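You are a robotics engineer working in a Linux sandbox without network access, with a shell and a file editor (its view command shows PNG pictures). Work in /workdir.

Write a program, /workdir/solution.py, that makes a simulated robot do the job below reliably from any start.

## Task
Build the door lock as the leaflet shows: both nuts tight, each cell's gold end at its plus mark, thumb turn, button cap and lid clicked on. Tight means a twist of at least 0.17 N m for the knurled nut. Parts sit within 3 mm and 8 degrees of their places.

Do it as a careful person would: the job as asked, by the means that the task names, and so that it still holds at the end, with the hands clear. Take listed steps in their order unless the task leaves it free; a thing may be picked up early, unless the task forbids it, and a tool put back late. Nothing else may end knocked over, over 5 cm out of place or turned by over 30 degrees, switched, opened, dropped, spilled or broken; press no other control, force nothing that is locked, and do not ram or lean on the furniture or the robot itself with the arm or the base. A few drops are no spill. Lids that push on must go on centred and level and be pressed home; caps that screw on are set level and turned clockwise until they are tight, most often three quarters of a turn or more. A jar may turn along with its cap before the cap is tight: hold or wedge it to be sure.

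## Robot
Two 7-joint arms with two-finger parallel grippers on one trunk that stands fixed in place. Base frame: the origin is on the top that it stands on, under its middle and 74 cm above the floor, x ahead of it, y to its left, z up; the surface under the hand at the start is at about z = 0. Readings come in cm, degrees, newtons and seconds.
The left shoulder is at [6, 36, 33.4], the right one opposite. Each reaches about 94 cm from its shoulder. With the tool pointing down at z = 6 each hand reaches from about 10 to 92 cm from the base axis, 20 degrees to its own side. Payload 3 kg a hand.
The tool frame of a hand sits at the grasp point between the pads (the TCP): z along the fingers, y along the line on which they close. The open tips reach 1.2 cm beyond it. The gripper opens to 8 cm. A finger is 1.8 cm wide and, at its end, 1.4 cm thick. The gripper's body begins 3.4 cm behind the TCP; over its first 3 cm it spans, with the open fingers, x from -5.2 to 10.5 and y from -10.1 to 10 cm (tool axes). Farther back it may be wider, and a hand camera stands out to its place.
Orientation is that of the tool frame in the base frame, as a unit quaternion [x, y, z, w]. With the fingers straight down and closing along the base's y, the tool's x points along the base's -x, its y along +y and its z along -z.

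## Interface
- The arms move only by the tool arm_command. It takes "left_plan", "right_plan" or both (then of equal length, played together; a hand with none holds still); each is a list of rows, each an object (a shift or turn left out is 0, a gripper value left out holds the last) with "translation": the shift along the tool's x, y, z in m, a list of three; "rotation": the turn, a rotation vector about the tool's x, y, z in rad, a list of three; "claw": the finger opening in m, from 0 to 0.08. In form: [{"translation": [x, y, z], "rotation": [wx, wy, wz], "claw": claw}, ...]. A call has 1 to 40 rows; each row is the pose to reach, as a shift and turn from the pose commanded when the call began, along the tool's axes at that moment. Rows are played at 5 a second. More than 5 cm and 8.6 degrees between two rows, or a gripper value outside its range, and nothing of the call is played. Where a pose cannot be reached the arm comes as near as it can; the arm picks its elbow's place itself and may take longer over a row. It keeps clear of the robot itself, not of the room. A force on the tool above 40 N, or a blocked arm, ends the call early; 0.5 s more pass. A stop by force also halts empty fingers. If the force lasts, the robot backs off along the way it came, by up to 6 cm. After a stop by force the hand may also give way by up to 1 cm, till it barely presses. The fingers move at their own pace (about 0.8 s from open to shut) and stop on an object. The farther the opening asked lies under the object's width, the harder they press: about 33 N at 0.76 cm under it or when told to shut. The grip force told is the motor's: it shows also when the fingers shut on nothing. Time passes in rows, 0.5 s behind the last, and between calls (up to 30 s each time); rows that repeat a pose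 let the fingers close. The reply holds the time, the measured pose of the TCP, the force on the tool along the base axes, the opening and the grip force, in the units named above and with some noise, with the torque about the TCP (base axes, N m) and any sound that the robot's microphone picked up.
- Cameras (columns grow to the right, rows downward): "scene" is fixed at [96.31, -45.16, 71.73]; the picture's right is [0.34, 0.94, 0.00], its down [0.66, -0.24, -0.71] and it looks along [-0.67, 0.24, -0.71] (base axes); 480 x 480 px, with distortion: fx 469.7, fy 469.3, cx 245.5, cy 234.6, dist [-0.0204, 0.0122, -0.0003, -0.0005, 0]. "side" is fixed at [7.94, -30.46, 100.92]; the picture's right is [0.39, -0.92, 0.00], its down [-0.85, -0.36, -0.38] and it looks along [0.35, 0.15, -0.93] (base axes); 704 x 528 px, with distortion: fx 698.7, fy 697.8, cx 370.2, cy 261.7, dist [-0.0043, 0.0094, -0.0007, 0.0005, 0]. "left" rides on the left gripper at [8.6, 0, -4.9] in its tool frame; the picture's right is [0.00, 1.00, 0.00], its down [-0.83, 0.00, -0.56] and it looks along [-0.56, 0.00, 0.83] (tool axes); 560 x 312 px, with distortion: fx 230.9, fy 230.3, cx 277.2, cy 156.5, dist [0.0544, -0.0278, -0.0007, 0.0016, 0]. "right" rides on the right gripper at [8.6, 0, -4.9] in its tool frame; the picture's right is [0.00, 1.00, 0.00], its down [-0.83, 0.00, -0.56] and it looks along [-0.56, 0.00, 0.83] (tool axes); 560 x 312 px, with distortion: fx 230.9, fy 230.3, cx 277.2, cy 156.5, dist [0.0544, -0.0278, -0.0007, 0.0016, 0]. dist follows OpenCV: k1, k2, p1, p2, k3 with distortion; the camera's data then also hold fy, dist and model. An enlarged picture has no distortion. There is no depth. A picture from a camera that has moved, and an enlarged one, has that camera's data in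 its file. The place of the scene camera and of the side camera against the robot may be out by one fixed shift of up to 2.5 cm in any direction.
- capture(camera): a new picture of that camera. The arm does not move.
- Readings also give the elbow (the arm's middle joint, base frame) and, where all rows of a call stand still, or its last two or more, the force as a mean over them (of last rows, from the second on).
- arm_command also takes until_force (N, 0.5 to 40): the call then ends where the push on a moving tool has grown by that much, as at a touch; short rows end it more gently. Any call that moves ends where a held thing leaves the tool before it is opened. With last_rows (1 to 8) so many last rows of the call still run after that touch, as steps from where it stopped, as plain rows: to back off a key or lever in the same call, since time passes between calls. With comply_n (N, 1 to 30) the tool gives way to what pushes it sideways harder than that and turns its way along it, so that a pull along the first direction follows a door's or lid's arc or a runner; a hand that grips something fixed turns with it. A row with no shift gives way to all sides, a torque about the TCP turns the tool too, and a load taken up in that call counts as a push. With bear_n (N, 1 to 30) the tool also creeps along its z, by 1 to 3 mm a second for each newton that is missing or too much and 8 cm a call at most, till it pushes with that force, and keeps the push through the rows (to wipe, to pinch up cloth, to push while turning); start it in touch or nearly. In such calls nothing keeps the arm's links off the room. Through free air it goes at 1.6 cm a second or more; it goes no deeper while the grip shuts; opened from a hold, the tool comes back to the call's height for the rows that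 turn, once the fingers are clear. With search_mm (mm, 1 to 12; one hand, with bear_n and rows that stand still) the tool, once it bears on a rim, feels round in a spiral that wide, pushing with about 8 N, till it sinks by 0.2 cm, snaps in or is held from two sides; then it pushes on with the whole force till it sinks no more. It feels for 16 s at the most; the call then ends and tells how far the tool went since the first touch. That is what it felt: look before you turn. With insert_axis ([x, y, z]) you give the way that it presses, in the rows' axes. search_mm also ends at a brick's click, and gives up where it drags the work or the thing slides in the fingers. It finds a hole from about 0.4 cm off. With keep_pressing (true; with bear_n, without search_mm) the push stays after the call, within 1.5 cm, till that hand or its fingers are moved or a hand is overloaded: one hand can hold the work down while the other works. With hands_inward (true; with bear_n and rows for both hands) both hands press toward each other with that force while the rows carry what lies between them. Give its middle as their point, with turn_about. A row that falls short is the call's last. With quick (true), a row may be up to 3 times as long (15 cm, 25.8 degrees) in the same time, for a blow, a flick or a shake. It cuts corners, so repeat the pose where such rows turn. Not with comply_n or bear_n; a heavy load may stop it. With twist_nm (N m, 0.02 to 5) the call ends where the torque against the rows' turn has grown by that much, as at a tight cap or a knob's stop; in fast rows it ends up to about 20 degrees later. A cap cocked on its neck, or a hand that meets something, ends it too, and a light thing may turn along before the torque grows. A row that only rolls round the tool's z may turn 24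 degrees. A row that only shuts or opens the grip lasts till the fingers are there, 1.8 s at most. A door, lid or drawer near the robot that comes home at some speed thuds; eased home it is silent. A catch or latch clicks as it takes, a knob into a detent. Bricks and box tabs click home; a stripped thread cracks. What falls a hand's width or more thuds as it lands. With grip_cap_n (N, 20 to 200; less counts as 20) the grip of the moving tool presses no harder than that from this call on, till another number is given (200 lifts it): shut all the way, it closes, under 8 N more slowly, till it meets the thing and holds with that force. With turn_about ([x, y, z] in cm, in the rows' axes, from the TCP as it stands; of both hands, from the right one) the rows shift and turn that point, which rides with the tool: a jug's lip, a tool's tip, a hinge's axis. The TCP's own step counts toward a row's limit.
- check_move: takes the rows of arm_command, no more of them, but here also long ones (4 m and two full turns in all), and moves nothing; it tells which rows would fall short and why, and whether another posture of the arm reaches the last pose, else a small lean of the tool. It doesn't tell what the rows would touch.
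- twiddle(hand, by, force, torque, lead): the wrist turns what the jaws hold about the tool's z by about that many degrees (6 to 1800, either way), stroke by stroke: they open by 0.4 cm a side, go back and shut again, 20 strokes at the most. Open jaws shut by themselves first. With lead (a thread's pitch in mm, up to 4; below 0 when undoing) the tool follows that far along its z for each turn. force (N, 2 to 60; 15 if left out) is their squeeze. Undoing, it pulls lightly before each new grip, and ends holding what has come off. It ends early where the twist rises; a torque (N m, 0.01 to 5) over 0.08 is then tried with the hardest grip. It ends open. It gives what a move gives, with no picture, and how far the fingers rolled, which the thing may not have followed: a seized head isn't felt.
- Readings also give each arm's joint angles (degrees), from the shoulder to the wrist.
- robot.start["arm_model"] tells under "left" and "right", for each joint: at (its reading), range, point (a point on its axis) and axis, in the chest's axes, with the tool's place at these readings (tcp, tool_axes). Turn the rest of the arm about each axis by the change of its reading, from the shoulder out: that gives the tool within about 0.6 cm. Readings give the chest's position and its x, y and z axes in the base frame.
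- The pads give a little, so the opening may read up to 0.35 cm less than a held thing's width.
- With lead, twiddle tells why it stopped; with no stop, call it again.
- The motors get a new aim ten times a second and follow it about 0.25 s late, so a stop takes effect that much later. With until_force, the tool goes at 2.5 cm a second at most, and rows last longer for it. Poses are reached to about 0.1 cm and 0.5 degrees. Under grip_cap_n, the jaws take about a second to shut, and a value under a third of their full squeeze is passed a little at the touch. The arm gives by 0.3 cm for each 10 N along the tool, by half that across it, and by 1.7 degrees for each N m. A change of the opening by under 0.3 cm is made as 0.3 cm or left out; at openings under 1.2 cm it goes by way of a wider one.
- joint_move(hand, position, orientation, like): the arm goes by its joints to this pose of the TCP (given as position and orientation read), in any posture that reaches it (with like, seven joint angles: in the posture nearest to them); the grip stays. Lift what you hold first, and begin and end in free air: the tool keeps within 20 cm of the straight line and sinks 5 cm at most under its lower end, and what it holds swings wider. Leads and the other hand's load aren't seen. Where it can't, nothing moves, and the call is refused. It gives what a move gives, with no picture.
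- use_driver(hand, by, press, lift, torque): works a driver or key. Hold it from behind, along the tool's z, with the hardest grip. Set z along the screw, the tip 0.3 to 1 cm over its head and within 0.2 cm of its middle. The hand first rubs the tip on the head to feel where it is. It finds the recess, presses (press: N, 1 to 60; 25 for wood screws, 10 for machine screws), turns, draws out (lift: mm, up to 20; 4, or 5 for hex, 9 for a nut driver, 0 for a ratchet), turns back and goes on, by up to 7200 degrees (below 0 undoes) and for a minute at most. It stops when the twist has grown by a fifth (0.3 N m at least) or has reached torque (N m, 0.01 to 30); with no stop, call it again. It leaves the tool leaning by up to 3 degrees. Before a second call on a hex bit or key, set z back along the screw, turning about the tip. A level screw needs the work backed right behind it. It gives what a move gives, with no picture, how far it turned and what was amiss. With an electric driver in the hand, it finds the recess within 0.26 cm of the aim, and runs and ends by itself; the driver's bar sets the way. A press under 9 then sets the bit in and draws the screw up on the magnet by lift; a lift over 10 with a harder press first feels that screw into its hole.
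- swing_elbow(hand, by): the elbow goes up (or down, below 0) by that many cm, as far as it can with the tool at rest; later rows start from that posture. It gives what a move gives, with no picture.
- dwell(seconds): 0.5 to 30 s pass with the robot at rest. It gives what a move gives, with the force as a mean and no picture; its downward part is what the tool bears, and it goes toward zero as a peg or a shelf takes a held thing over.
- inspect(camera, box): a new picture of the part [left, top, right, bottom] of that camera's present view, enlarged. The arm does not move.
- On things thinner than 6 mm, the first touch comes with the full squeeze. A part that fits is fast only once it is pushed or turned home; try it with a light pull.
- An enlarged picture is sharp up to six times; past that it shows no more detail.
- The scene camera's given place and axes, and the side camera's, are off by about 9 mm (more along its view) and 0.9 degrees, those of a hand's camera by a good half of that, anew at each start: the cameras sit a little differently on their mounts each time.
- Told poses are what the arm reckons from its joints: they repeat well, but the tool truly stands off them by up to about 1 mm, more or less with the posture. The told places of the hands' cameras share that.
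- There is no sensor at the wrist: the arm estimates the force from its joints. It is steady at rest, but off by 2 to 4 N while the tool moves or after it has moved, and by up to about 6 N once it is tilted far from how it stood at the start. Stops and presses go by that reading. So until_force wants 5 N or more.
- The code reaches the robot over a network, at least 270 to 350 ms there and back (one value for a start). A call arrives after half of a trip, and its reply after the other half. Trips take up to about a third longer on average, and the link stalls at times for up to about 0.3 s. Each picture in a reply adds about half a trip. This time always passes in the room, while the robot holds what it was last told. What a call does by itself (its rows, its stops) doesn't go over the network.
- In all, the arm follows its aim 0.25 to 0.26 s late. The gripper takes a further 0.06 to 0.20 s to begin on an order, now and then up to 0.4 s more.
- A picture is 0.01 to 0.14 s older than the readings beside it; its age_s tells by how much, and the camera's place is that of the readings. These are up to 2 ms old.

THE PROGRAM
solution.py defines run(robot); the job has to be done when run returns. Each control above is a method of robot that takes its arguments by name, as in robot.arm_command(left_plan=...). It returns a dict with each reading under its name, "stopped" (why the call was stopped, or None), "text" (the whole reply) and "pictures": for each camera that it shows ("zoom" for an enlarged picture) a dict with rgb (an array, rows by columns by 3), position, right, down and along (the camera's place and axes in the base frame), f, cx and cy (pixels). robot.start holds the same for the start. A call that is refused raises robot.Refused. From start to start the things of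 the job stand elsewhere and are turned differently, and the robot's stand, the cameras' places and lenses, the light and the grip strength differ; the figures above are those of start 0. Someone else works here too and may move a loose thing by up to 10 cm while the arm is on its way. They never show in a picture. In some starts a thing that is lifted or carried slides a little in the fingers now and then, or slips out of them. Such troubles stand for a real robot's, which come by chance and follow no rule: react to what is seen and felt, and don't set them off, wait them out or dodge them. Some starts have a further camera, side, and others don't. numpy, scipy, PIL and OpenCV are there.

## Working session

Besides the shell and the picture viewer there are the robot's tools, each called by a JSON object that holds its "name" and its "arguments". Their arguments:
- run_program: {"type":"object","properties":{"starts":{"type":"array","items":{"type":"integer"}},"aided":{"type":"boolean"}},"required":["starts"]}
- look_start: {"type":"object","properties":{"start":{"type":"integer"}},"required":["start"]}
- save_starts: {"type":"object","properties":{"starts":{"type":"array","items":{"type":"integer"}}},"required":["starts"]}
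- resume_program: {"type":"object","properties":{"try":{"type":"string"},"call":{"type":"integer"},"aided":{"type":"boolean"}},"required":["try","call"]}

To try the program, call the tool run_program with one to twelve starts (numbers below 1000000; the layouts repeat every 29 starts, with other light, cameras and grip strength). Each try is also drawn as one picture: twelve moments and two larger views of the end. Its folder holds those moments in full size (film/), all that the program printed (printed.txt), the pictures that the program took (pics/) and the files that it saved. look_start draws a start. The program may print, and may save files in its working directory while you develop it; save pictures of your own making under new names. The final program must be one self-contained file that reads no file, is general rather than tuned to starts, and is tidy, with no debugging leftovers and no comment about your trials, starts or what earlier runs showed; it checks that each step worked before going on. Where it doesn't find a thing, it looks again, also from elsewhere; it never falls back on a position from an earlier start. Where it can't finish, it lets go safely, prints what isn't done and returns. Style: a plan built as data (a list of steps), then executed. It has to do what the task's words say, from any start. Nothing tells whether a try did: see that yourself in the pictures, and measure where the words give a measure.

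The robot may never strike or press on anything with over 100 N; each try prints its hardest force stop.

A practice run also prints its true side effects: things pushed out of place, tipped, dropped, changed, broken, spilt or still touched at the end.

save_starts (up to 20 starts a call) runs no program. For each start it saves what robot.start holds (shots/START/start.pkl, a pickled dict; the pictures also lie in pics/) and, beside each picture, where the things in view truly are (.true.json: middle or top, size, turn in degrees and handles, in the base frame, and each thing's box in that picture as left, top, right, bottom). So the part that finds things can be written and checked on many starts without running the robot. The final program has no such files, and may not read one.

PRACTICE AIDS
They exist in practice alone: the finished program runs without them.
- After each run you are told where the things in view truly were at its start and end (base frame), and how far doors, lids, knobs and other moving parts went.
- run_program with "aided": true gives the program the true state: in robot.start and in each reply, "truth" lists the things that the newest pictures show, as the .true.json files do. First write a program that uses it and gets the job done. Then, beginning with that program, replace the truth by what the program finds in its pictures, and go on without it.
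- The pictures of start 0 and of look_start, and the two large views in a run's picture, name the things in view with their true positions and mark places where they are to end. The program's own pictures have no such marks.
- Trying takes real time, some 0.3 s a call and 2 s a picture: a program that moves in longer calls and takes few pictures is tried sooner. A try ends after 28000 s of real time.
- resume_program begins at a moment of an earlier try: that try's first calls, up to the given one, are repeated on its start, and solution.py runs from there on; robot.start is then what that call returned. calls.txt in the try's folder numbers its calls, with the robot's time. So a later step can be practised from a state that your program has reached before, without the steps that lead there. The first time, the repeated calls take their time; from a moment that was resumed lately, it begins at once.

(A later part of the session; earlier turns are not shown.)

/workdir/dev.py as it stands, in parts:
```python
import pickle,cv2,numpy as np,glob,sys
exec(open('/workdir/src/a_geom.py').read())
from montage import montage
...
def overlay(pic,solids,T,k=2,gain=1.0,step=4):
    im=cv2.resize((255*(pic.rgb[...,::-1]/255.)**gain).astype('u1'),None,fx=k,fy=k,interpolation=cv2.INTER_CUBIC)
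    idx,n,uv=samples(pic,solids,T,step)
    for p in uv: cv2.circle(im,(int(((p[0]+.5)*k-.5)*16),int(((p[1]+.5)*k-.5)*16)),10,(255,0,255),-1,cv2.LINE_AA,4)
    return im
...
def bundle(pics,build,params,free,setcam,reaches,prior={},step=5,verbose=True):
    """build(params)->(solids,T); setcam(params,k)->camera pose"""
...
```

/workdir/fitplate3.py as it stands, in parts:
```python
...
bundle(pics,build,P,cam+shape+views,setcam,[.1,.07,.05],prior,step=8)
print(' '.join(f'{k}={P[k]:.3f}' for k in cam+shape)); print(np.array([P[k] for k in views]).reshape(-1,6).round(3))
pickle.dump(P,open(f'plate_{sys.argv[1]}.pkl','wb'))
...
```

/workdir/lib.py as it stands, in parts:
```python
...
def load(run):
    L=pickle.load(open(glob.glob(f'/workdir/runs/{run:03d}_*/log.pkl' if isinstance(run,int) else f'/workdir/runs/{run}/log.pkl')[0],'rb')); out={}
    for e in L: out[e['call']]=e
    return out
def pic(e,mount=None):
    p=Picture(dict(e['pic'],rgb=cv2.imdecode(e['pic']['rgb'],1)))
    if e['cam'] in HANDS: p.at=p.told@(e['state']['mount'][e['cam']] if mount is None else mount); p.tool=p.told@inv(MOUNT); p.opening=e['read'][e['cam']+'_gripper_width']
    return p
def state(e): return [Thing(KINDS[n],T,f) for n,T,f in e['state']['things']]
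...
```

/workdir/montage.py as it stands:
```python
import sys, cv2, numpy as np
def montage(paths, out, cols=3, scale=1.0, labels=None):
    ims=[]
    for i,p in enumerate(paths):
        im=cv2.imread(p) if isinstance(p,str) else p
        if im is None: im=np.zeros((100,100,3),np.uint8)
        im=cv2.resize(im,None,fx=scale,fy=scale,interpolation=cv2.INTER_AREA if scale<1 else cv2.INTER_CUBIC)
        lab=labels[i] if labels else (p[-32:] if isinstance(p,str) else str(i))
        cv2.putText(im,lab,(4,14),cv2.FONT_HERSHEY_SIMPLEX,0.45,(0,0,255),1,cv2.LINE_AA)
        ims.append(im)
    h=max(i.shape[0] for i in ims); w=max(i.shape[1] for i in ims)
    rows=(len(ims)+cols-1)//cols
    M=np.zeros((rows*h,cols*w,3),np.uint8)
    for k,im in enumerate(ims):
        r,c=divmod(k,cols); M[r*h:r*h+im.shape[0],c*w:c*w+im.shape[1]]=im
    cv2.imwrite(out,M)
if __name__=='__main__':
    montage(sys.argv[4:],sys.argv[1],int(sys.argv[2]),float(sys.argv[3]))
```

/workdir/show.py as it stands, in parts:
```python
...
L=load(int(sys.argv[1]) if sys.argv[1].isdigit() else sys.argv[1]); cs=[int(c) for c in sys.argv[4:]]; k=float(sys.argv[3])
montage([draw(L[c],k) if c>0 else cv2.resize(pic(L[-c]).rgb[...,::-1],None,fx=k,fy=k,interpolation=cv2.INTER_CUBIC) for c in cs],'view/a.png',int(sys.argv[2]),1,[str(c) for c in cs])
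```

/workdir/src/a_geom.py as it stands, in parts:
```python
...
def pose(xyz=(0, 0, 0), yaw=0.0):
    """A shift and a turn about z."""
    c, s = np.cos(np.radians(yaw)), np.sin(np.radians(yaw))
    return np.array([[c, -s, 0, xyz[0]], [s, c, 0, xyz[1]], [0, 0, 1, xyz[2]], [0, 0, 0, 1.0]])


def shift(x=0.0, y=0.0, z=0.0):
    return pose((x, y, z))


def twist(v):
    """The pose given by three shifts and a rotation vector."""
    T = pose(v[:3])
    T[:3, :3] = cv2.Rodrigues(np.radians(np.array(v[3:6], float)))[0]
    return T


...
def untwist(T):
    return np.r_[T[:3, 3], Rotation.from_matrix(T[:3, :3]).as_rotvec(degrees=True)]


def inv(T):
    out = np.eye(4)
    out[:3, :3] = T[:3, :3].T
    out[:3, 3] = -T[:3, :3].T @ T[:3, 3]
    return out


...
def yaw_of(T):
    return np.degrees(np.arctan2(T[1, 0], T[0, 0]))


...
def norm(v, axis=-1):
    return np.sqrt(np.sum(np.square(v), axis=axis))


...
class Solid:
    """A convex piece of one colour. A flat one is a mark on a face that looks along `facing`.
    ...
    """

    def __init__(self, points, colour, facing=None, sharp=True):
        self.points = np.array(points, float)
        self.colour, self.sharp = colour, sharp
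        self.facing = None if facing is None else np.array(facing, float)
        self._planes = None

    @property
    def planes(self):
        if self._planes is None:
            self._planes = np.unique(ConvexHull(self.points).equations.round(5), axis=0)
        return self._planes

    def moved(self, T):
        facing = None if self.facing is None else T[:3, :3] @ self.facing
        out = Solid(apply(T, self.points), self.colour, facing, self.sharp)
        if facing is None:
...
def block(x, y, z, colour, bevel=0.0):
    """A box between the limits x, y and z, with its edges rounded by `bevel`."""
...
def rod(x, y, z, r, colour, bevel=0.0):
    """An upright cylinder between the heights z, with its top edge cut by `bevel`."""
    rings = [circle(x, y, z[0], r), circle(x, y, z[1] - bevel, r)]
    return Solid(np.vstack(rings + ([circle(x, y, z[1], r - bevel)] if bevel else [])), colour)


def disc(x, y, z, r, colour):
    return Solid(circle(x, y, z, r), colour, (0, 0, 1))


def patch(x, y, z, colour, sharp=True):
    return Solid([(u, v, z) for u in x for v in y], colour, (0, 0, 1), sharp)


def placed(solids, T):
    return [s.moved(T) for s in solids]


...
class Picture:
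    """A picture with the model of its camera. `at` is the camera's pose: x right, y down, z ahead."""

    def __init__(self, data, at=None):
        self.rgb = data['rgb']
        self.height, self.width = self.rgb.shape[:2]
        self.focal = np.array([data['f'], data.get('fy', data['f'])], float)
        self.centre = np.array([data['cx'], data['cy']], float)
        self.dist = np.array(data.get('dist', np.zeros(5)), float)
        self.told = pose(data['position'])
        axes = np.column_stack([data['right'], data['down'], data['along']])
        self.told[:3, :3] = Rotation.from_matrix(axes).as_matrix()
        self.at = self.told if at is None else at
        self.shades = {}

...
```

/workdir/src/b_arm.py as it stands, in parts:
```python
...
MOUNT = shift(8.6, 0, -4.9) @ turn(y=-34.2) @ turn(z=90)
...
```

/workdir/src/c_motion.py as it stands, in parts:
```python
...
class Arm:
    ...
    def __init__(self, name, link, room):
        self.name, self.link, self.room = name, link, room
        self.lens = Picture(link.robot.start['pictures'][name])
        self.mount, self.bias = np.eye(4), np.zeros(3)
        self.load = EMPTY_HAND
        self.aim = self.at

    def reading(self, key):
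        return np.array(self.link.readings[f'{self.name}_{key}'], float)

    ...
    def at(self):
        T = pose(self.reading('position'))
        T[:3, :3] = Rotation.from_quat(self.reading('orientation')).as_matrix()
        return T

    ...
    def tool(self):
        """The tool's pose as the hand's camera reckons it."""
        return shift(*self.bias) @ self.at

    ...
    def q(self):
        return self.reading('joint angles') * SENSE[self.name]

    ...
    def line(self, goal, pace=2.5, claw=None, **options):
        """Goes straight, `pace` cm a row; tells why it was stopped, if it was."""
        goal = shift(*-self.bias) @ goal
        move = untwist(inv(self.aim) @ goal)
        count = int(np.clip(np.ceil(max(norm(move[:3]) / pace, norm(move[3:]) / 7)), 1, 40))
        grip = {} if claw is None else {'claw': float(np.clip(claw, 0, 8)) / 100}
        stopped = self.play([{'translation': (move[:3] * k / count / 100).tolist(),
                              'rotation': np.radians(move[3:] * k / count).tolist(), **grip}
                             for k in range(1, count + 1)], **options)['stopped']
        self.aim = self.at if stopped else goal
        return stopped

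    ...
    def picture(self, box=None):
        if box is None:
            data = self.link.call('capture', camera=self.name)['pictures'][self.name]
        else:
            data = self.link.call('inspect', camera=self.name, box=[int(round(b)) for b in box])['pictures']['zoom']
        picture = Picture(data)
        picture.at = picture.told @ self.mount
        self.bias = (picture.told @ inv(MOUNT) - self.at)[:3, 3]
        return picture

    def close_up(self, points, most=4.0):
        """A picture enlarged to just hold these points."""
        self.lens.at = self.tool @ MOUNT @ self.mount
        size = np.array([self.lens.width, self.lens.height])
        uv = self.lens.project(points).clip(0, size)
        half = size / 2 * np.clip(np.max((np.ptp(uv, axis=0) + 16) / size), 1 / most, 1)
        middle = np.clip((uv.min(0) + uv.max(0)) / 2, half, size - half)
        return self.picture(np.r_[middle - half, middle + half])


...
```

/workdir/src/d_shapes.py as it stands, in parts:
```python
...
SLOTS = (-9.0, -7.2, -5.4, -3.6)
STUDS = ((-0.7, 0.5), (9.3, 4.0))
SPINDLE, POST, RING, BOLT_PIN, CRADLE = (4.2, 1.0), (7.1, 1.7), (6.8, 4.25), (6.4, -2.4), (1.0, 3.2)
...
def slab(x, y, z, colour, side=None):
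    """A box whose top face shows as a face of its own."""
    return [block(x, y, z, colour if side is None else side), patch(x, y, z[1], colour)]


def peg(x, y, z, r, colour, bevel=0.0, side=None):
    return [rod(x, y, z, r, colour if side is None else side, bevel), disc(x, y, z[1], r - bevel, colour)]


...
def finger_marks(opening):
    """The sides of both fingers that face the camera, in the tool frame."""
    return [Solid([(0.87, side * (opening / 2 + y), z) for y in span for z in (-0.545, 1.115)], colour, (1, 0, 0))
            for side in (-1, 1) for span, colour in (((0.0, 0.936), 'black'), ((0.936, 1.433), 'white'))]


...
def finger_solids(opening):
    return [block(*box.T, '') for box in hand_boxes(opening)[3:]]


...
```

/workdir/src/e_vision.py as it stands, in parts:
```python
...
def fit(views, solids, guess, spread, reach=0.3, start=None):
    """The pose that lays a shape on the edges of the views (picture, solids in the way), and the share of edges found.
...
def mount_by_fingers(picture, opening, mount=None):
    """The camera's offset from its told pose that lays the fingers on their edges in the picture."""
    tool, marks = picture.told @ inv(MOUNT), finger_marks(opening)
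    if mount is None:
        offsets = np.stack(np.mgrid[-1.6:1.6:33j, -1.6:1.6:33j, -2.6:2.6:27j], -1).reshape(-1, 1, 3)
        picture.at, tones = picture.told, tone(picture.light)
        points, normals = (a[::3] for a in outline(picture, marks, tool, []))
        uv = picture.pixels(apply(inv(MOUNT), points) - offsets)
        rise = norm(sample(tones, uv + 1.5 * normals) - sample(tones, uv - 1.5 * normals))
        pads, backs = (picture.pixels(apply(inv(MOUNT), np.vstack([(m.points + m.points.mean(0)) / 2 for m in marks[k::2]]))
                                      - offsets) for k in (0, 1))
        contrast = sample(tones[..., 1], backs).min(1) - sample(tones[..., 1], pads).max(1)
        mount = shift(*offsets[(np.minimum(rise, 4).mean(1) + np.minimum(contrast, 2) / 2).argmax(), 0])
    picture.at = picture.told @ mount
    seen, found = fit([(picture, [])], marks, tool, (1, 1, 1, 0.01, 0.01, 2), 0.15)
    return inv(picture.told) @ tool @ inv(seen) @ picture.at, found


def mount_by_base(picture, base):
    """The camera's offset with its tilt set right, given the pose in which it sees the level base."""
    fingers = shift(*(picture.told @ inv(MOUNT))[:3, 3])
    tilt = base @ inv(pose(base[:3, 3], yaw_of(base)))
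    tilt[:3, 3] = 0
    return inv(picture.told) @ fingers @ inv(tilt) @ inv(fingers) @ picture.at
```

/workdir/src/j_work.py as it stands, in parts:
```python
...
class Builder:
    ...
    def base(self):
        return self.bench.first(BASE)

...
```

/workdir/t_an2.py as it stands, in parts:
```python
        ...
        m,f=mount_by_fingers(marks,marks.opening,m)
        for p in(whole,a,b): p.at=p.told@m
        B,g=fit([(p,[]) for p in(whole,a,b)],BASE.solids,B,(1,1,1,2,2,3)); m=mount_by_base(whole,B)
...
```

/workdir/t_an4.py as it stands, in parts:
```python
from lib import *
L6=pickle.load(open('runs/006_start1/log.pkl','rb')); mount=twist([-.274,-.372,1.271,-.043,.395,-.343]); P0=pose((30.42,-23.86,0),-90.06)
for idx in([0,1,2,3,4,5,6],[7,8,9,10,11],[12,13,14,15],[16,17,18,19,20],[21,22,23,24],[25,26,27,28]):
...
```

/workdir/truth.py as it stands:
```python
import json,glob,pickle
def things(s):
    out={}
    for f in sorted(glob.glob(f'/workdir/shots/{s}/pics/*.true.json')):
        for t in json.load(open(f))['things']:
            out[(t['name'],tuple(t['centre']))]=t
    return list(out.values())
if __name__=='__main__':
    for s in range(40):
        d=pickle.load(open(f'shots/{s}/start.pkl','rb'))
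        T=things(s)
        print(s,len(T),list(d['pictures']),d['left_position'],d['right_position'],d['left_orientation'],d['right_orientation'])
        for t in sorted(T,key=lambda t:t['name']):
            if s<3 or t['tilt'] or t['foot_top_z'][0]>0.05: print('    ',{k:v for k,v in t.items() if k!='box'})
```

```bash
cd /workdir; python - <<'EOF'
s=open('/workdir/src/c_motion.py').read()
s=s.replace("self.mount, self.bias = np.eye(4), np.zeros(3)","self.mount = np.eye(4)")
a=s.index("    @property\n    def tool(self):"); b=s.index("    @property\n    def q(self):")
s=s[:a]+s[b:]
s=s.replace("        goal = shift(*-self.bias) @ goal\n","")
s=s.replace('''        picture.at = picture.told @ self.mount
        self.bias = (picture.told @ inv(MOUNT) - self.at)[:3, 3]
''','''        picture.tool = picture.told @ inv(MOUNT)
        picture.tool[:3, 3] = self.reading('position')
        picture.at = picture.tool @ MOUNT @ self.mount
''')
s=s.replace("self.lens.at = self.tool @ MOUNT","self.lens.at = self.at @ MOUNT")
open('/workdir/src/c_motion.py','w').write(s)
s=open('/workdir/src/a_geom.py').read()
s=s.replace('''    """A picture with the model of its camera. `at` is the camera's pose: x right, y down, z ahead."""

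    def __init__(self, data, at=None):''','''    """A picture with the model of its camera. `at` is the camera's pose: x right, y down, z ahead.

    A hand's picture also knows the pose of the tool.
    """

    def __init__(self, data):''')
s=s.replace("        self.at = self.told if at is None else at\n","        self.at, self.tool = self.told, None\n")
open('/workdir/src/a_geom.py','w').write(s)
s=open('/workdir/src/e_vision.py').read()
s=s.replace("tool, marks = picture.told @ inv(MOUNT), finger_marks(opening)","tool, marks = picture.tool, finger_marks(opening)")
s=s.replace("picture.at, tones = picture.told, tone","picture.at, tones = tool @ MOUNT, tone")
s=s.replace("    picture.at = picture.told @ mount\n    seen","    picture.at = tool @ MOUNT @ mount\n    seen")
s=s.replace("return inv(picture.told) @ tool @ inv(seen) @ picture.at, found","return inv(MOUNT) @ inv(seen) @ picture.at, found")
a=s.index("def mount_by_base")
s=s[:a]+'''def mount_by_base(picture, base):
    """The camera's offset with its tilt and height set right, given the pose in which it sees the base."""
    fingers = shift(*picture.tool[:3, 3])
    level = pose(yaw=yaw_of(base)) @ inv(base)
    level[:3, 3] = 0
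    right = fingers @ level @ inv(fingers)
    return inv(picture.tool @ MOUNT) @ shift(z=-(right @ base)[2, 3]) @ right @ picture.at
'''
open('/workdir/src/e_vision.py','w').write(s)
s=open('lib.py').read()
s=s.replace("""p.at=p.told@(e['state']['mount'][e['cam']] if mount is None else mount); p.tool=p.told@inv(MOUNT); p.opening""","""p.tool=p.told@inv(MOUNT); p.tool[:3,3]=e['read'][e['cam']+'_position']; p.at=p.tool@MOUNT@(e['state']['mount'][e['cam']] if mount is None else mount); p.opening""")
open('lib.py','w').write(s)
s=open('t_an2.py').read().replace("p.at=p.told@m","p.at=p.tool@MOUNT@m")
open('t_an2.py','w').write(s)
EOF
python t_an2.py
cat > t_an5.py <<'EOF'
from lib import *
L=load(9); M=pickle.load(open('m9.pkl','rb'))
truth={42:(68.4,24.6),76:(61.6,17.7),113:(57.2,15.7),190:(44.2,15.8),208:(22.6,16.9),235:(67.2,48.2),254:(40.3-1.12*np.cos(np.radians(-20)),51.1-1.12*np.sin(np.radians(-20))),272:(65.4,33),290:(54.9,35.7),308:(15.9,-6.6)}
for c,h,name in[(42,50,'cell'),(76,0,'cell'),(90,99,'cell'),(113,0,'cell'),(127,136,'cell'),(166,175,'cell'),(190,198,'buzzer'),(208,216,'bolt'),(235,244,'board'),(254,262,'motor'),(272,280,'large gear'),(290,298,'small gear'),(308,0,'cover')]:
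    e=L[c+2]; ps=[pic(L[k],M[e['cam']]) for k in(c,c+2)]; th=state(e); t=min((t for t in th if t.kind.name==name),key=lambda t:norm(t.xy-ps[1].tool[:2,3]))
    V=[(p,placed(finger_solids(p.opening),p.tool)) for p in ps]; G=t.at.copy(); G[2,3]=0; out=[]
    for views,sz in((V[:1],.01),(V[1:],.01),(V[1:],.5),(V,.5)):
        T,f=fit(views,t.kind.solids,G,(.6,.6,sz,.05,.05,6),.3); d=T[:3,3]-np.r_[truth.get(c,G[:2,3]),0]; d=d@ps[1].tool[:3,:3]*[1,1,-1]
        out.append(f'{d.round(2)} {f:.2f}')
    print(c,e['cam'][0],name,*out,sep=' | ')
    if h:
        e=L[h]; p=pic(e,M[e['cam']]); t2=min((u for u in state(e) if u.kind.name==name),key=lambda u:norm(u.at[:3,3]-p.tool[:3,3]))
        S=placed(t.kind.solids,inv(p.tool)@t2.at); T,f=fit([(p,placed(finger_solids(p.opening),p.tool))],S,p.tool,(.5,.05,.5,.3,1,1),.5); print('        in hand',untwist(inv(p.tool)@T).round(2),round(f,2))
EOF
python t_an5.py
```

```text
left [-0.233  0.108  1.205 -0.132  0.135  0.088] [ 4.0059e+01  2.5228e+01 -3.6000e-02] 0.757201646090535 0.8170434782608695
right [-0.513  0.031 -0.672 -0.248  0.26   0.152] [ 4.0118e+01  2.5292e+01 -3.3000e-02] 0.6563876651982379 0.9154437456324249
10 l f231 z18.4 yaw0 [-0.03 -0.03 -0.05] tilt [-0.33  0.14 -0.02] 0.71 fingers 6.99 [ 0.02  0.   -0.04 -0.03]
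11 l f611 z18.4 yaw0 [-0.03 -0.02  0.02] tilt [0.16 0.08 0.  ] 0.84 fingers 6.99 [-0.01  0.01 -0.02 -0.16]
12 l f574 z18.4 yaw0 [-0.02 -0.01 -0.01] tilt [ 0.05 -0.16  0.07] 0.91 fingers 6.99 [0. 0. 0. 0.]
13 l f360 z18.4 yaw0 [-0.02 -0.01 -0.03] tilt [-0.16  0.05  0.  ] 0.82 fingers 6.99 [ 0.02  0.   -0.03  0.  ]
26 r f231 z18.4 yaw-180 [ 0.04  0.04 -0.02] tilt [-0.07 -0.07  0.09] 0.8 fingers 6.99 [ 0.03 -0.   -0.04  0.06]
27 r f600 z18.4 yaw-180 [0.04 0.03 0.04] tilt [-0.06 -0.06  0.07] 0.97 fingers 6.99 [0. 0. 0. 0.]
28 r f640 z18.4 yaw-180 [0.05 0.05 0.02] tilt [-0.    0.02  0.05] 0.94 fingers 6.99 [-0.   -0.01 -0.02 -0.03]
29 r f459 z18.4 yaw-180 [0.05 0.05 0.03] tilt [0.   0.01 0.02] 0.92 fingers 6.99 [ 0.02  0.   -0.03 -0.  ]
50 l f351 z5.7 yaw0 [ 0.07  0.   -0.07] tilt [-0.05  0.5   0.15] 0.76 fingers 4.9 [ 0.03  0.   -0.04  0.12]
99 r f409 z5.7 yaw0 [0.04 0.06 0.02] tilt [0.25 0.23 0.11] 0.79 fingers 4.9 [ 0.01  0.01 -0.03 -0.09]
136 r f409 z5.6 yaw-180 [0.01 0.06 0.02] tilt [0.14 0.1  0.02] 0.62 fingers 4.9 [ 0.01  0.   -0.03 -0.02]
151 r f231 z16.0 yaw99 [-0.    0.03 -0.11] tilt [-0.12 -0.04  0.09] 0.69 fingers 3.19 [ 0.03  0.   -0.04 -0.13]
153 r f662 z4.5 yaw94 [ 0.04 -0.03 -0.06] tilt [-0.03  0.05  0.04] 0.92 fingers 3.19 [ 0.02  0.   -0.02  0.01]
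175 r f409 z5.5 yaw0 [ 0.03  0.07 -0.  ] tilt [ 0.25  0.26 -0.  ] 0.79 fingers 4.9 [ 0.01  0.01 -0.03 -0.08]
190 r f231 z16.0 yaw75 [ 0.03 -0.   -0.  ] tilt [0.08 0.01 0.05] 0.65 fingers 3.19 [ 0.04  0.01 -0.05  0.19]
198 r f536 z5.1 yaw-45 [ 0.02  0.06 -0.06] tilt [0.11 0.05 0.09] 0.9 fingers 1.28 [-0.01  0.01 -0.01  0.12]
216 r f335 z5.7 yaw180 [ 0.    0.07 -0.02] tilt [0.12 0.08 0.03] 0.81 fingers 1.94 [ 0.03  0.02  0.04 -2.28]
222 r f759 z11.9 yaw180 [-0.02  0.05 -0.01] tilt [-0.01  0.14  0.11] 0.91 fingers 2.44 [0. 0. 0. 0.]
244 l f304 z6.0 yaw0 [ 0.03 -0.02 -0.02] tilt [-0.12 -0.    0.11] 0.71 fingers 1.3 [ 0.04 -0.   -0.04  0.03]
262 l f264 z5.2 yaw-180 [ 0.06  0.01 -0.04] tilt [0.2  0.16 0.16] 0.86 fingers 1.71 [ 0.03 -0.   -0.04 -0.09]
280 l f322 z10.0 yaw-75 [ 0.02  0.01 -0.07] tilt [0.12 0.13 0.12] 0.68 fingers 1.48 [-0.01  0.   -0.04 -0.49]
298 l f382 z7.2 yaw-120 [ 0.01 -0.01 -0.09] tilt [0.03 0.14 0.16] 0.81 fingers 1.19 [ 0.06 -0.01 -0.04  0.31]
42 | l | cell | [ 0.06 -0.02 -0.  ] 0.60 | [ 0.08 -0.1  -0.  ] 0.96 | [-0.02 -0.11 -0.11] 0.89 | [ 0.   -0.11 -0.08] 0.85
        in hand [-0.07 -0.    0.12 -0.01  0.01 -0.03] 0.99
76 | r | cell | [ 0.05  0.01 -0.  ] 0.58 | [ 0.13 -0.01 -0.  ] 0.91 | [ 0.03  0.   -0.1 ] 0.96 | [ 0.03  0.   -0.1 ] 0.90
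90 | r | cell | [-0.17 -0.06  0.  ] 0.61 | [-0.07 -0.06 -0.  ] 0.89 | [-0.13 -0.05 -0.07] 0.98 | [-0.17 -0.05 -0.1 ] 0.94
        in hand [-0.26 -0.05  0.09  0.12 -0.1  -0.33] 0.98
113 | r | cell | [0.06 0.04 0.  ] 0.85 | [ 0.06  0.02 -0.  ] 0.91 | [-0.02  0.03 -0.11] 0.97 | [-0.01  0.03 -0.1 ] 0.94
127 | r | cell | [0.12 0.01 0.  ] 0.76 | [ 0.25 -0.01 -0.  ] 0.90 | [ 0.19  0.02 -0.06] 1.00 | [ 0.16  0.01 -0.1 ] 0.91
        in hand [ 0.14 -0.01  0.05  0.03  0.13  0.31] 0.98
166 | r | cell | [-0.18  0.01 -0.  ] 0.62 | [-0.09 -0.   -0.  ] 0.89 | [-0.22  0.02 -0.14] 0.97 | [-0.23  0.02 -0.15] 0.93
        in hand [-0.08 -0.08 -0.06  0.02 -0.06  0.06] 0.82
190 | r | buzzer | [-0.01  0.05  0.  ] 0.94 | [ 0.07  0.02 -0.  ] 0.96 | [-0.06  0.03 -0.16] 0.98 | [-0.06  0.03 -0.16] 0.98
        in hand [-0.27  0.1   0.08 -0.09  0.09  0.12] 0.89
208 | r | bolt | [ 0.08 -0.04 -0.  ] 0.77 | [-0.05 -0.02 -0.  ] 0.87 | [-0.1  -0.02 -0.07] 0.89 | [-0.11 -0.02 -0.08] 0.86
        in hand [ 0.14  0.01  0.05 -0.06 -0.18  0.09] 0.86
235 | l | board | [-0.02 -0.01  0.  ] 0.88 | [ 0.05 -0.04 -0.01] 0.79 | [-0.04 -0.03 -0.13] 0.95 | [-0.04 -0.03 -0.13] 0.96
        in hand [-0.02  0.01  0.36 -0.01 -0.27 -0.22] 0.8
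254 | l | motor | [-0.03  0.02 -0.  ] 0.67 | [ 0.13 -0.02 -0.  ] 0.84 | [-0.01 -0.   -0.15] 0.90 | [-0.02  0.   -0.16] 0.85
        in hand [-0.33 -0.03  0.08  0.02  0.12  0.37] 0.78
272 | l | large gear | [0.06 0.   0.  ] 0.84 | [ 0.15  0.01 -0.  ] 0.83 | [ 0.04  0.02 -0.11] 0.82 | [ 0.03  0.02 -0.11] 0.83
        in hand [ 0.16 -0.06 -0.07  0.05  1.09  0.02] 0.66
290 | l | small gear | [0.02 0.07 0.  ] 0.90 | [ 0.13  0.06 -0.  ] 0.88 | [ 0.02  0.06 -0.1 ] 0.88 | [-0.01  0.06 -0.13] 0.88
        in hand [-0.18 -0.09  0.13  0.04 -0.25 -0.02] 0.78
308 | l | cover | [ 0.11  0.01 -0.01] 0.66 | [ 0.05 -0.04 -0.  ] 0.40 | [ 0.07  0.01 -0.12] 0.83 | [ 0.06  0.02 -0.13] 0.81
```

```bash
cd /workdir; cat > t_base.py <<'EOF'
from lib import *
import dev,types
L6=pickle.load(open('runs/006_start1/log.pkl','rb')); m6=twist([-.274,-.372,1.271,-.043,.395,-.343]); P6=pose((30.42,-23.86,0),-90.06)
L9=load(9); M=pickle.load(open('m9.pkl','rb')); P9=pose((40.09,25.27,0),-134.85)
groups=[]
for idx in([1,2,3,4,5,6],[8,9,10,11],[13,14,15],[17,18,19,20],[22,23,24],[26,27,28]):
    g=[Picture(L6[i]['pic']) for i in idx]
    for p in g: p.at=inv(P6)@p.told@m6
    groups.append(g)
for cs in((11,12),(27,28)):
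    g=[pic(L9[c],M[L9[c]['cam']]) for c in cs]
    for p in g: p.at=inv(P9)@p.at
    groups.append(g)
pics=[p for g in groups for p in g]; G=[k for k,g in enumerate(groups) for p in g]; A0=[p.at.copy() for p in pics]
P=dict(D=1.6,sx0=-13.15,sx1=13.6,sy=7.4,sz=1.2,sb=.1,px0=-10.7,px1=10.7,py=5.9,pz=1.6,scx0=-12.17,scx1=12.6,scy=6.4,scr=.37,scz=1.3,hx0=-10.04,hx1=-2.55,hy=2.55,dw=.15,dz=2.23,wy=2.95,wz=2.6,wi=2.3,gz=2.15,gx0=9.0,gx1=9.94,g0=1.05,g1=1.35,cz=1.95,c0=1.75,c1=1.45,c2=.8,cy0=1.25,cy1=.95,bz=2.17,br=.4,bt=2.9,btr=.17,rr=1.05,ri=.75,rz=1.98,kx0=-.3,kx1=2.9,ky0=-2.2,ky1=-1.7,kz=2.15,pt=2.67,pr=.3,Ac=.42,As=4.6,Ar=.295,At=5.88,Sc=.6,Ss=2.17,Sr=.295,St=6.68,Qc=.5,Qs=2.17,Qr=.245,Qt=3.88,bev=.1,ms=.73,m0=.87,m1=2.5)
def build(q):
    g=types.SimpleNamespace(**q); D=g.D
    S=[block((g.sx0,g.sx1),(-g.sy,g.sy),(0,g.sz),'',g.sb)]+slab((g.px0,g.px1),(-g.py,g.py),(g.sz,g.pz),'')
    S+=[rod(x,y,(g.sz,g.scz),g.scr,'') for x in(g.scx0,g.scx1) for y in(-g.scy,g.scy)]
    S+=[block((x-g.dw,x+g.dw),(-g.hy,g.hy),(D,g.dz),'') for x in np.arange(-9.9,-2,1.8)]
    for s in(-1,1):
        S.append(Solid([(x,s*y,z) for x in(g.hx0,g.hx1) for y,z in((g.wy,D),(g.wy,g.wz),(g.hy,D),(g.hy,g.wi))],''))
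        S.append(block((g.gx0,g.gx1),sorted(-2.4+s*np.array([g.g0,g.g1])),(D,g.gz),''))
        e=1+s*np.array([g.c0,g.c1,g.c2]); S.append(block(sorted(e[:2]),(3.2-g.cy0,3.2+g.cy0),(D,g.cz),''))
        S+=[block(sorted(e[1:]),sorted(3.2+u*np.array([g.cy0,g.cy1])),(D,g.cz),'') for u in(-1,1)]
        S+=[rod(1.3+s*1.9,-4.4,(D,g.bz),g.br,''),rod(1.3+s*1.9,-4.4,(g.bz,g.bt),g.btr,'',.05)]
    S+=[rod(*RING,(D,g.rz),g.rr,''),disc(*RING,g.rz,g.ri,''),block((g.kx0,g.kx1),(g.ky0,g.ky1),(D,g.kz),'')]+peg(*BOLT_PIN,(D,g.pt),g.pr,'',g.bev)
    for at,c,st,r,t in[(STUDS[0],g.Ac,g.As,g.Ar,g.At),(STUDS[1],g.Ac,g.As,g.Ar,g.At),(SPINDLE,g.Sc,g.Ss,g.Sr,g.St),(POST,g.Qc,g.Qs,g.Qr,g.Qt)]:
        S+=[rod(*at,(D,st),c,'')]+peg(*at,(st,t),r,'',g.bev)
    S+=[patch((x-g.ms,x+g.ms),(g.m0*e,g.m1*e),D+.01,'') for x,e in zip(SLOTS,(1,-1,1,-1))]
    return S,np.eye(4)
shape=[k for k in P if k not in('D','sb')]; P0=dict(P)
for k in range(len(groups)):
    for j in range(6): P[f'v{k}{j}']=0.
views=[k for k in P if k[0]=='v']
cam=lambda q,k:twist([q[f'v{G[k]}{j}'] for j in range(6)])@A0[k]
dev.Solid=Solid
dev.bundle(pics,build,P,views,cam,[.15,.1],step=8)
dev.bundle(pics,build,P,views+shape,cam,[.1,.07,.05],{k:(P0[k],.05) for k in shape},step=6)
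print(' '.join(f'{k}={P[k]:.3f}' for k in shape)); print(np.array([P[k] for k in views]).reshape(-1,6).round(3))
S,T=build(P); montage([dev.overlay(pics[i],S,T,1.5,.7,6) for i in(1,7,11,13,14,21)],'view/a.png',2)
EOF
time python t_base.py
```

```text
reach 0.15 n 14840 median px 0.318
reach 0.1 n 14768 median px 0.29
reach 0.1 n 19680 median px 0.208
reach 0.07 n 19143 median px 0.192
reach 0.05 n 18780 median px 0.187
sx0=-13.117 sx1=13.612 sy=7.370 sz=1.264 px0=-10.691 px1=10.728 py=5.915 pz=1.589 scx0=-12.187 scx1=12.617 scy=6.402 scr=0.359 scz=1.312 hx0=-10.021 hx1=-2.552 hy=2.549 dw=0.143 dz=2.264 wy=2.950 wz=2.583 wi=2.317 gz=2.157 gx0=9.022 gx1=9.949 g0=1.054 g1=1.346 cz=1.955 c0=1.748 c1=1.451 c2=0.803 cy0=1.246 cy1=0.954 bz=2.167 br=0.407 bt=2.874 btr=0.176 rr=1.048 ri=0.751 rz=1.991 kx0=-0.299 kx1=2.896 ky0=-2.199 ky1=-1.708 kz=2.152 pt=2.681 pr=0.301 Ac=0.420 As=4.629 Ar=0.297 At=5.882 Sc=0.604 Ss=2.186 Sr=0.299 St=6.684 Qc=0.503 Qs=2.183 Qr=0.248 Qt=3.889 bev=0.100 ms=0.750 m0=0.848 m1=2.548
[[ 0.026  0.049  0.08   0.011 -0.013 -0.006]
 [ 0.027 -0.014  0.102 -0.039 -0.078 -0.024]
 [ 0.044 -0.011  0.082 -0.178 -0.035  0.09 ]
 [ 0.027  0.008  0.125 -0.144  0.023 -0.007]
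 [-0.015  0.005  0.109  0.047 -0.095 -0.003]
 [ 0.008 -0.059  0.076 -0.019 -0.019 -0.007]
 [-0.043 -0.006  0.063 -0.082 -0.097  0.01 ]
 [ 0.041 -0.007  0.048 -0.05  -0.101 -0.017]]
real	0m3.617s
user	0m4.290s
sys	0m0.200s
```

View /workdir/view/a.png

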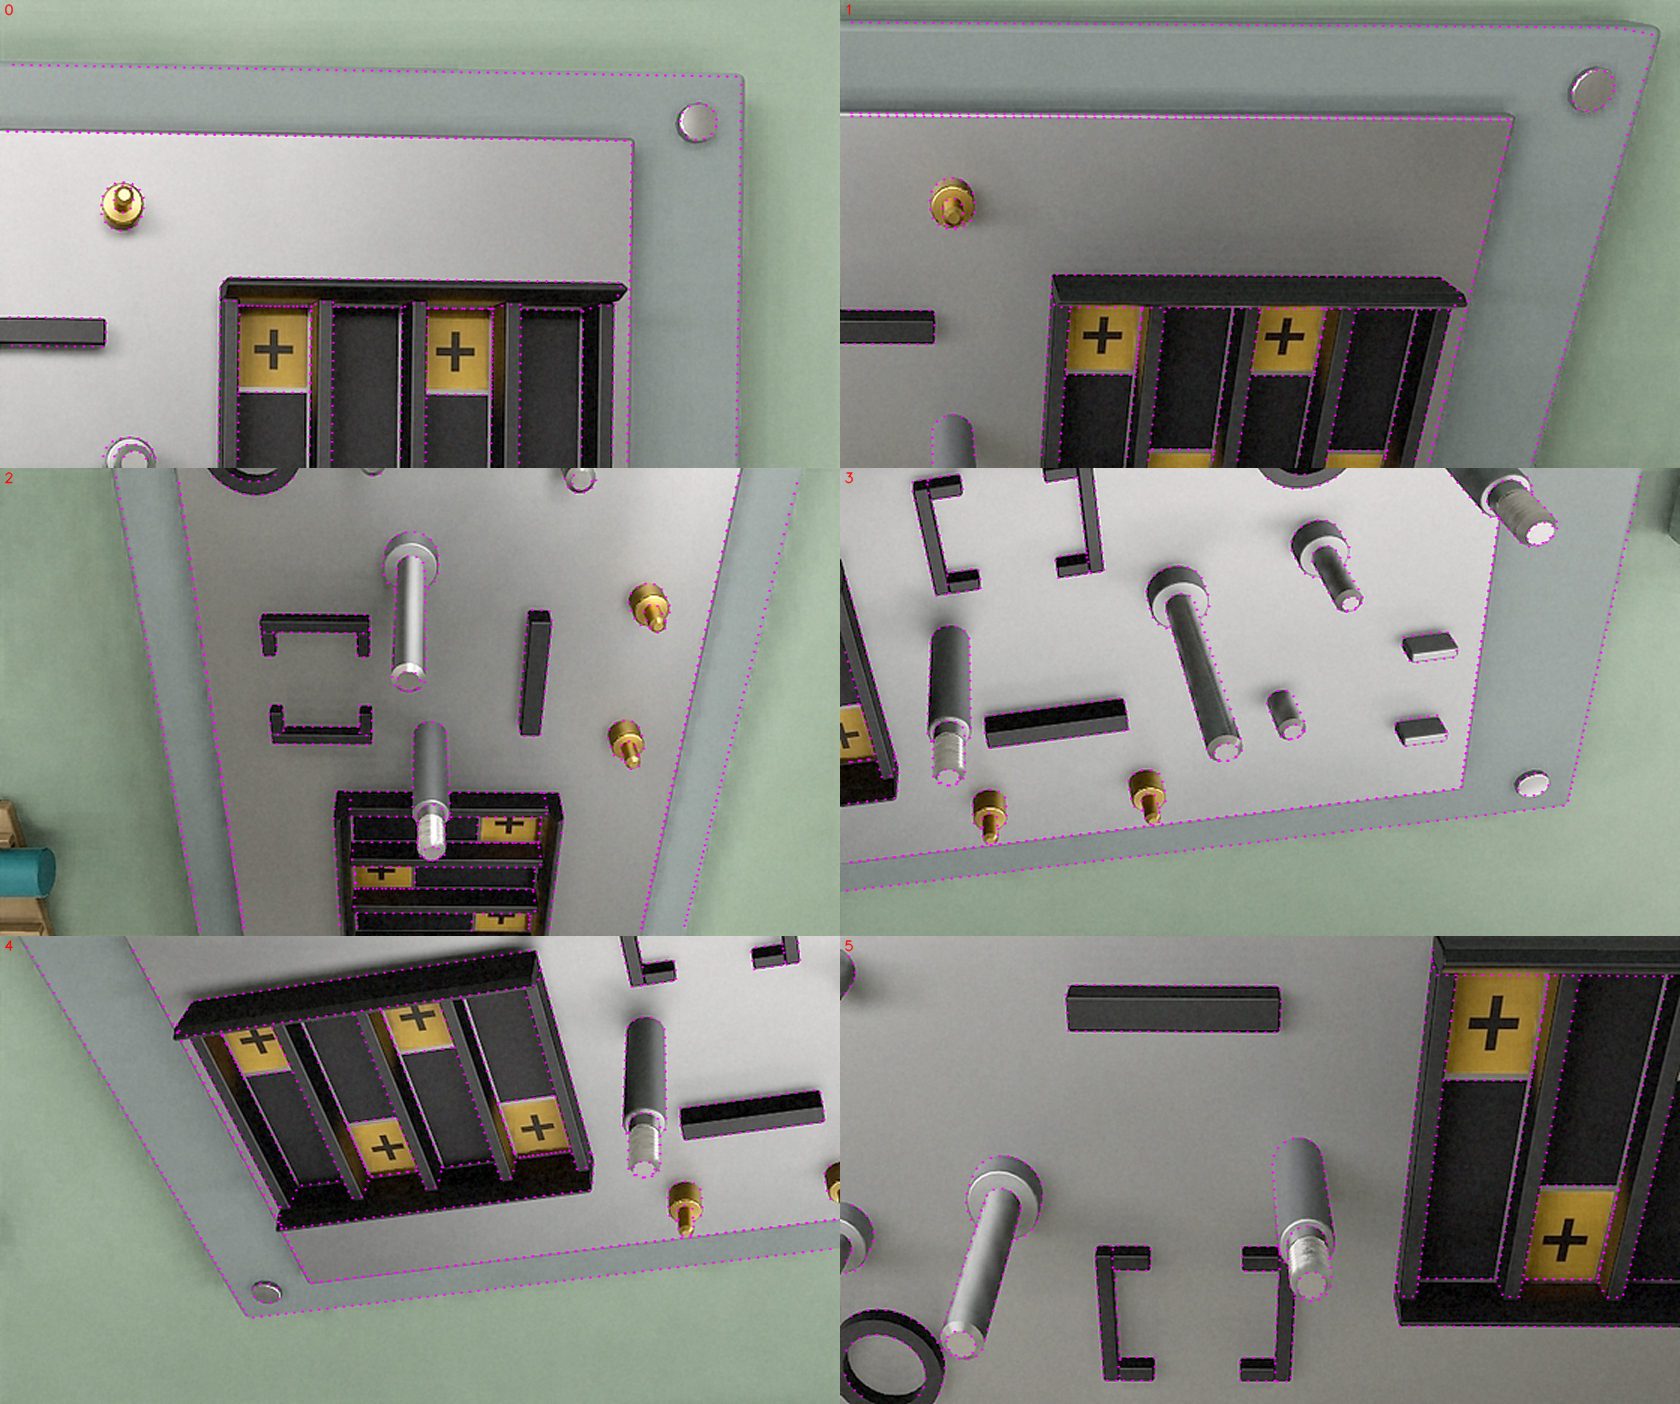

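```bash
cd /workdir && ls && wc -l src/*.py exp/*.py && cat build.py
```

```text
build.py
colours.py
dev.py
exp
fitparts.py
fitplate.py
fitplate2.py
fitplate3.py
lay.py
lib.py
m9.pkl
montage.py
o1.txt
o2.txt
ortho.py
pics
plate0.pkl
plate_cam.pkl
plate_tool.pkl
plates.pkl
runs
shots
show.py
showplan.sh
solution.py
spots.pkl
src
start0
t_an.py
t_an2.py
t_an3.py
t_an4.py
t_an5.py
t_arm.py
t_arm2.py
t_base.py
t_bias.py
t_cal.py
t_fing.py
t_fing2.py
t_fit.py
t_leaf.py
t_mount.py
t_plan.py
t_plates.py
t_spot.py
t_spot2.py
t_why.py
truth.py
view
xlib.py
  219 src/a_geom.py
  134 src/b_arm.py
  219 src/c_motion.py
  158 src/d_shapes.py
  246 src/e_vision.py
   44 src/f_bench.py
  132 src/g_carry.py
   35 src/i_steps.py
  203 src/j_work.py
   24 exp/common.py
   28 exp/dev.py
   21 exp/t1.py
   25 exp/t2.py
   17 exp/t3.py
 1505 total
"""build.py [extra files...]: solution.py = src/[a-z]_*.py (only those up to letter given by -u) + extra"""
import sys,glob
args=sys.argv[1:]; upto='z'
if args and args[0]=='-u': upto=args[1]; args=args[2:]
files=[f for f in sorted(glob.glob('/workdir/src/?_*.py')) if f.split('/')[-1][0]<=upto]+args
open('/workdir/solution.py','w').write(''.join(open(f).read() for f in files))
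print(files)
```

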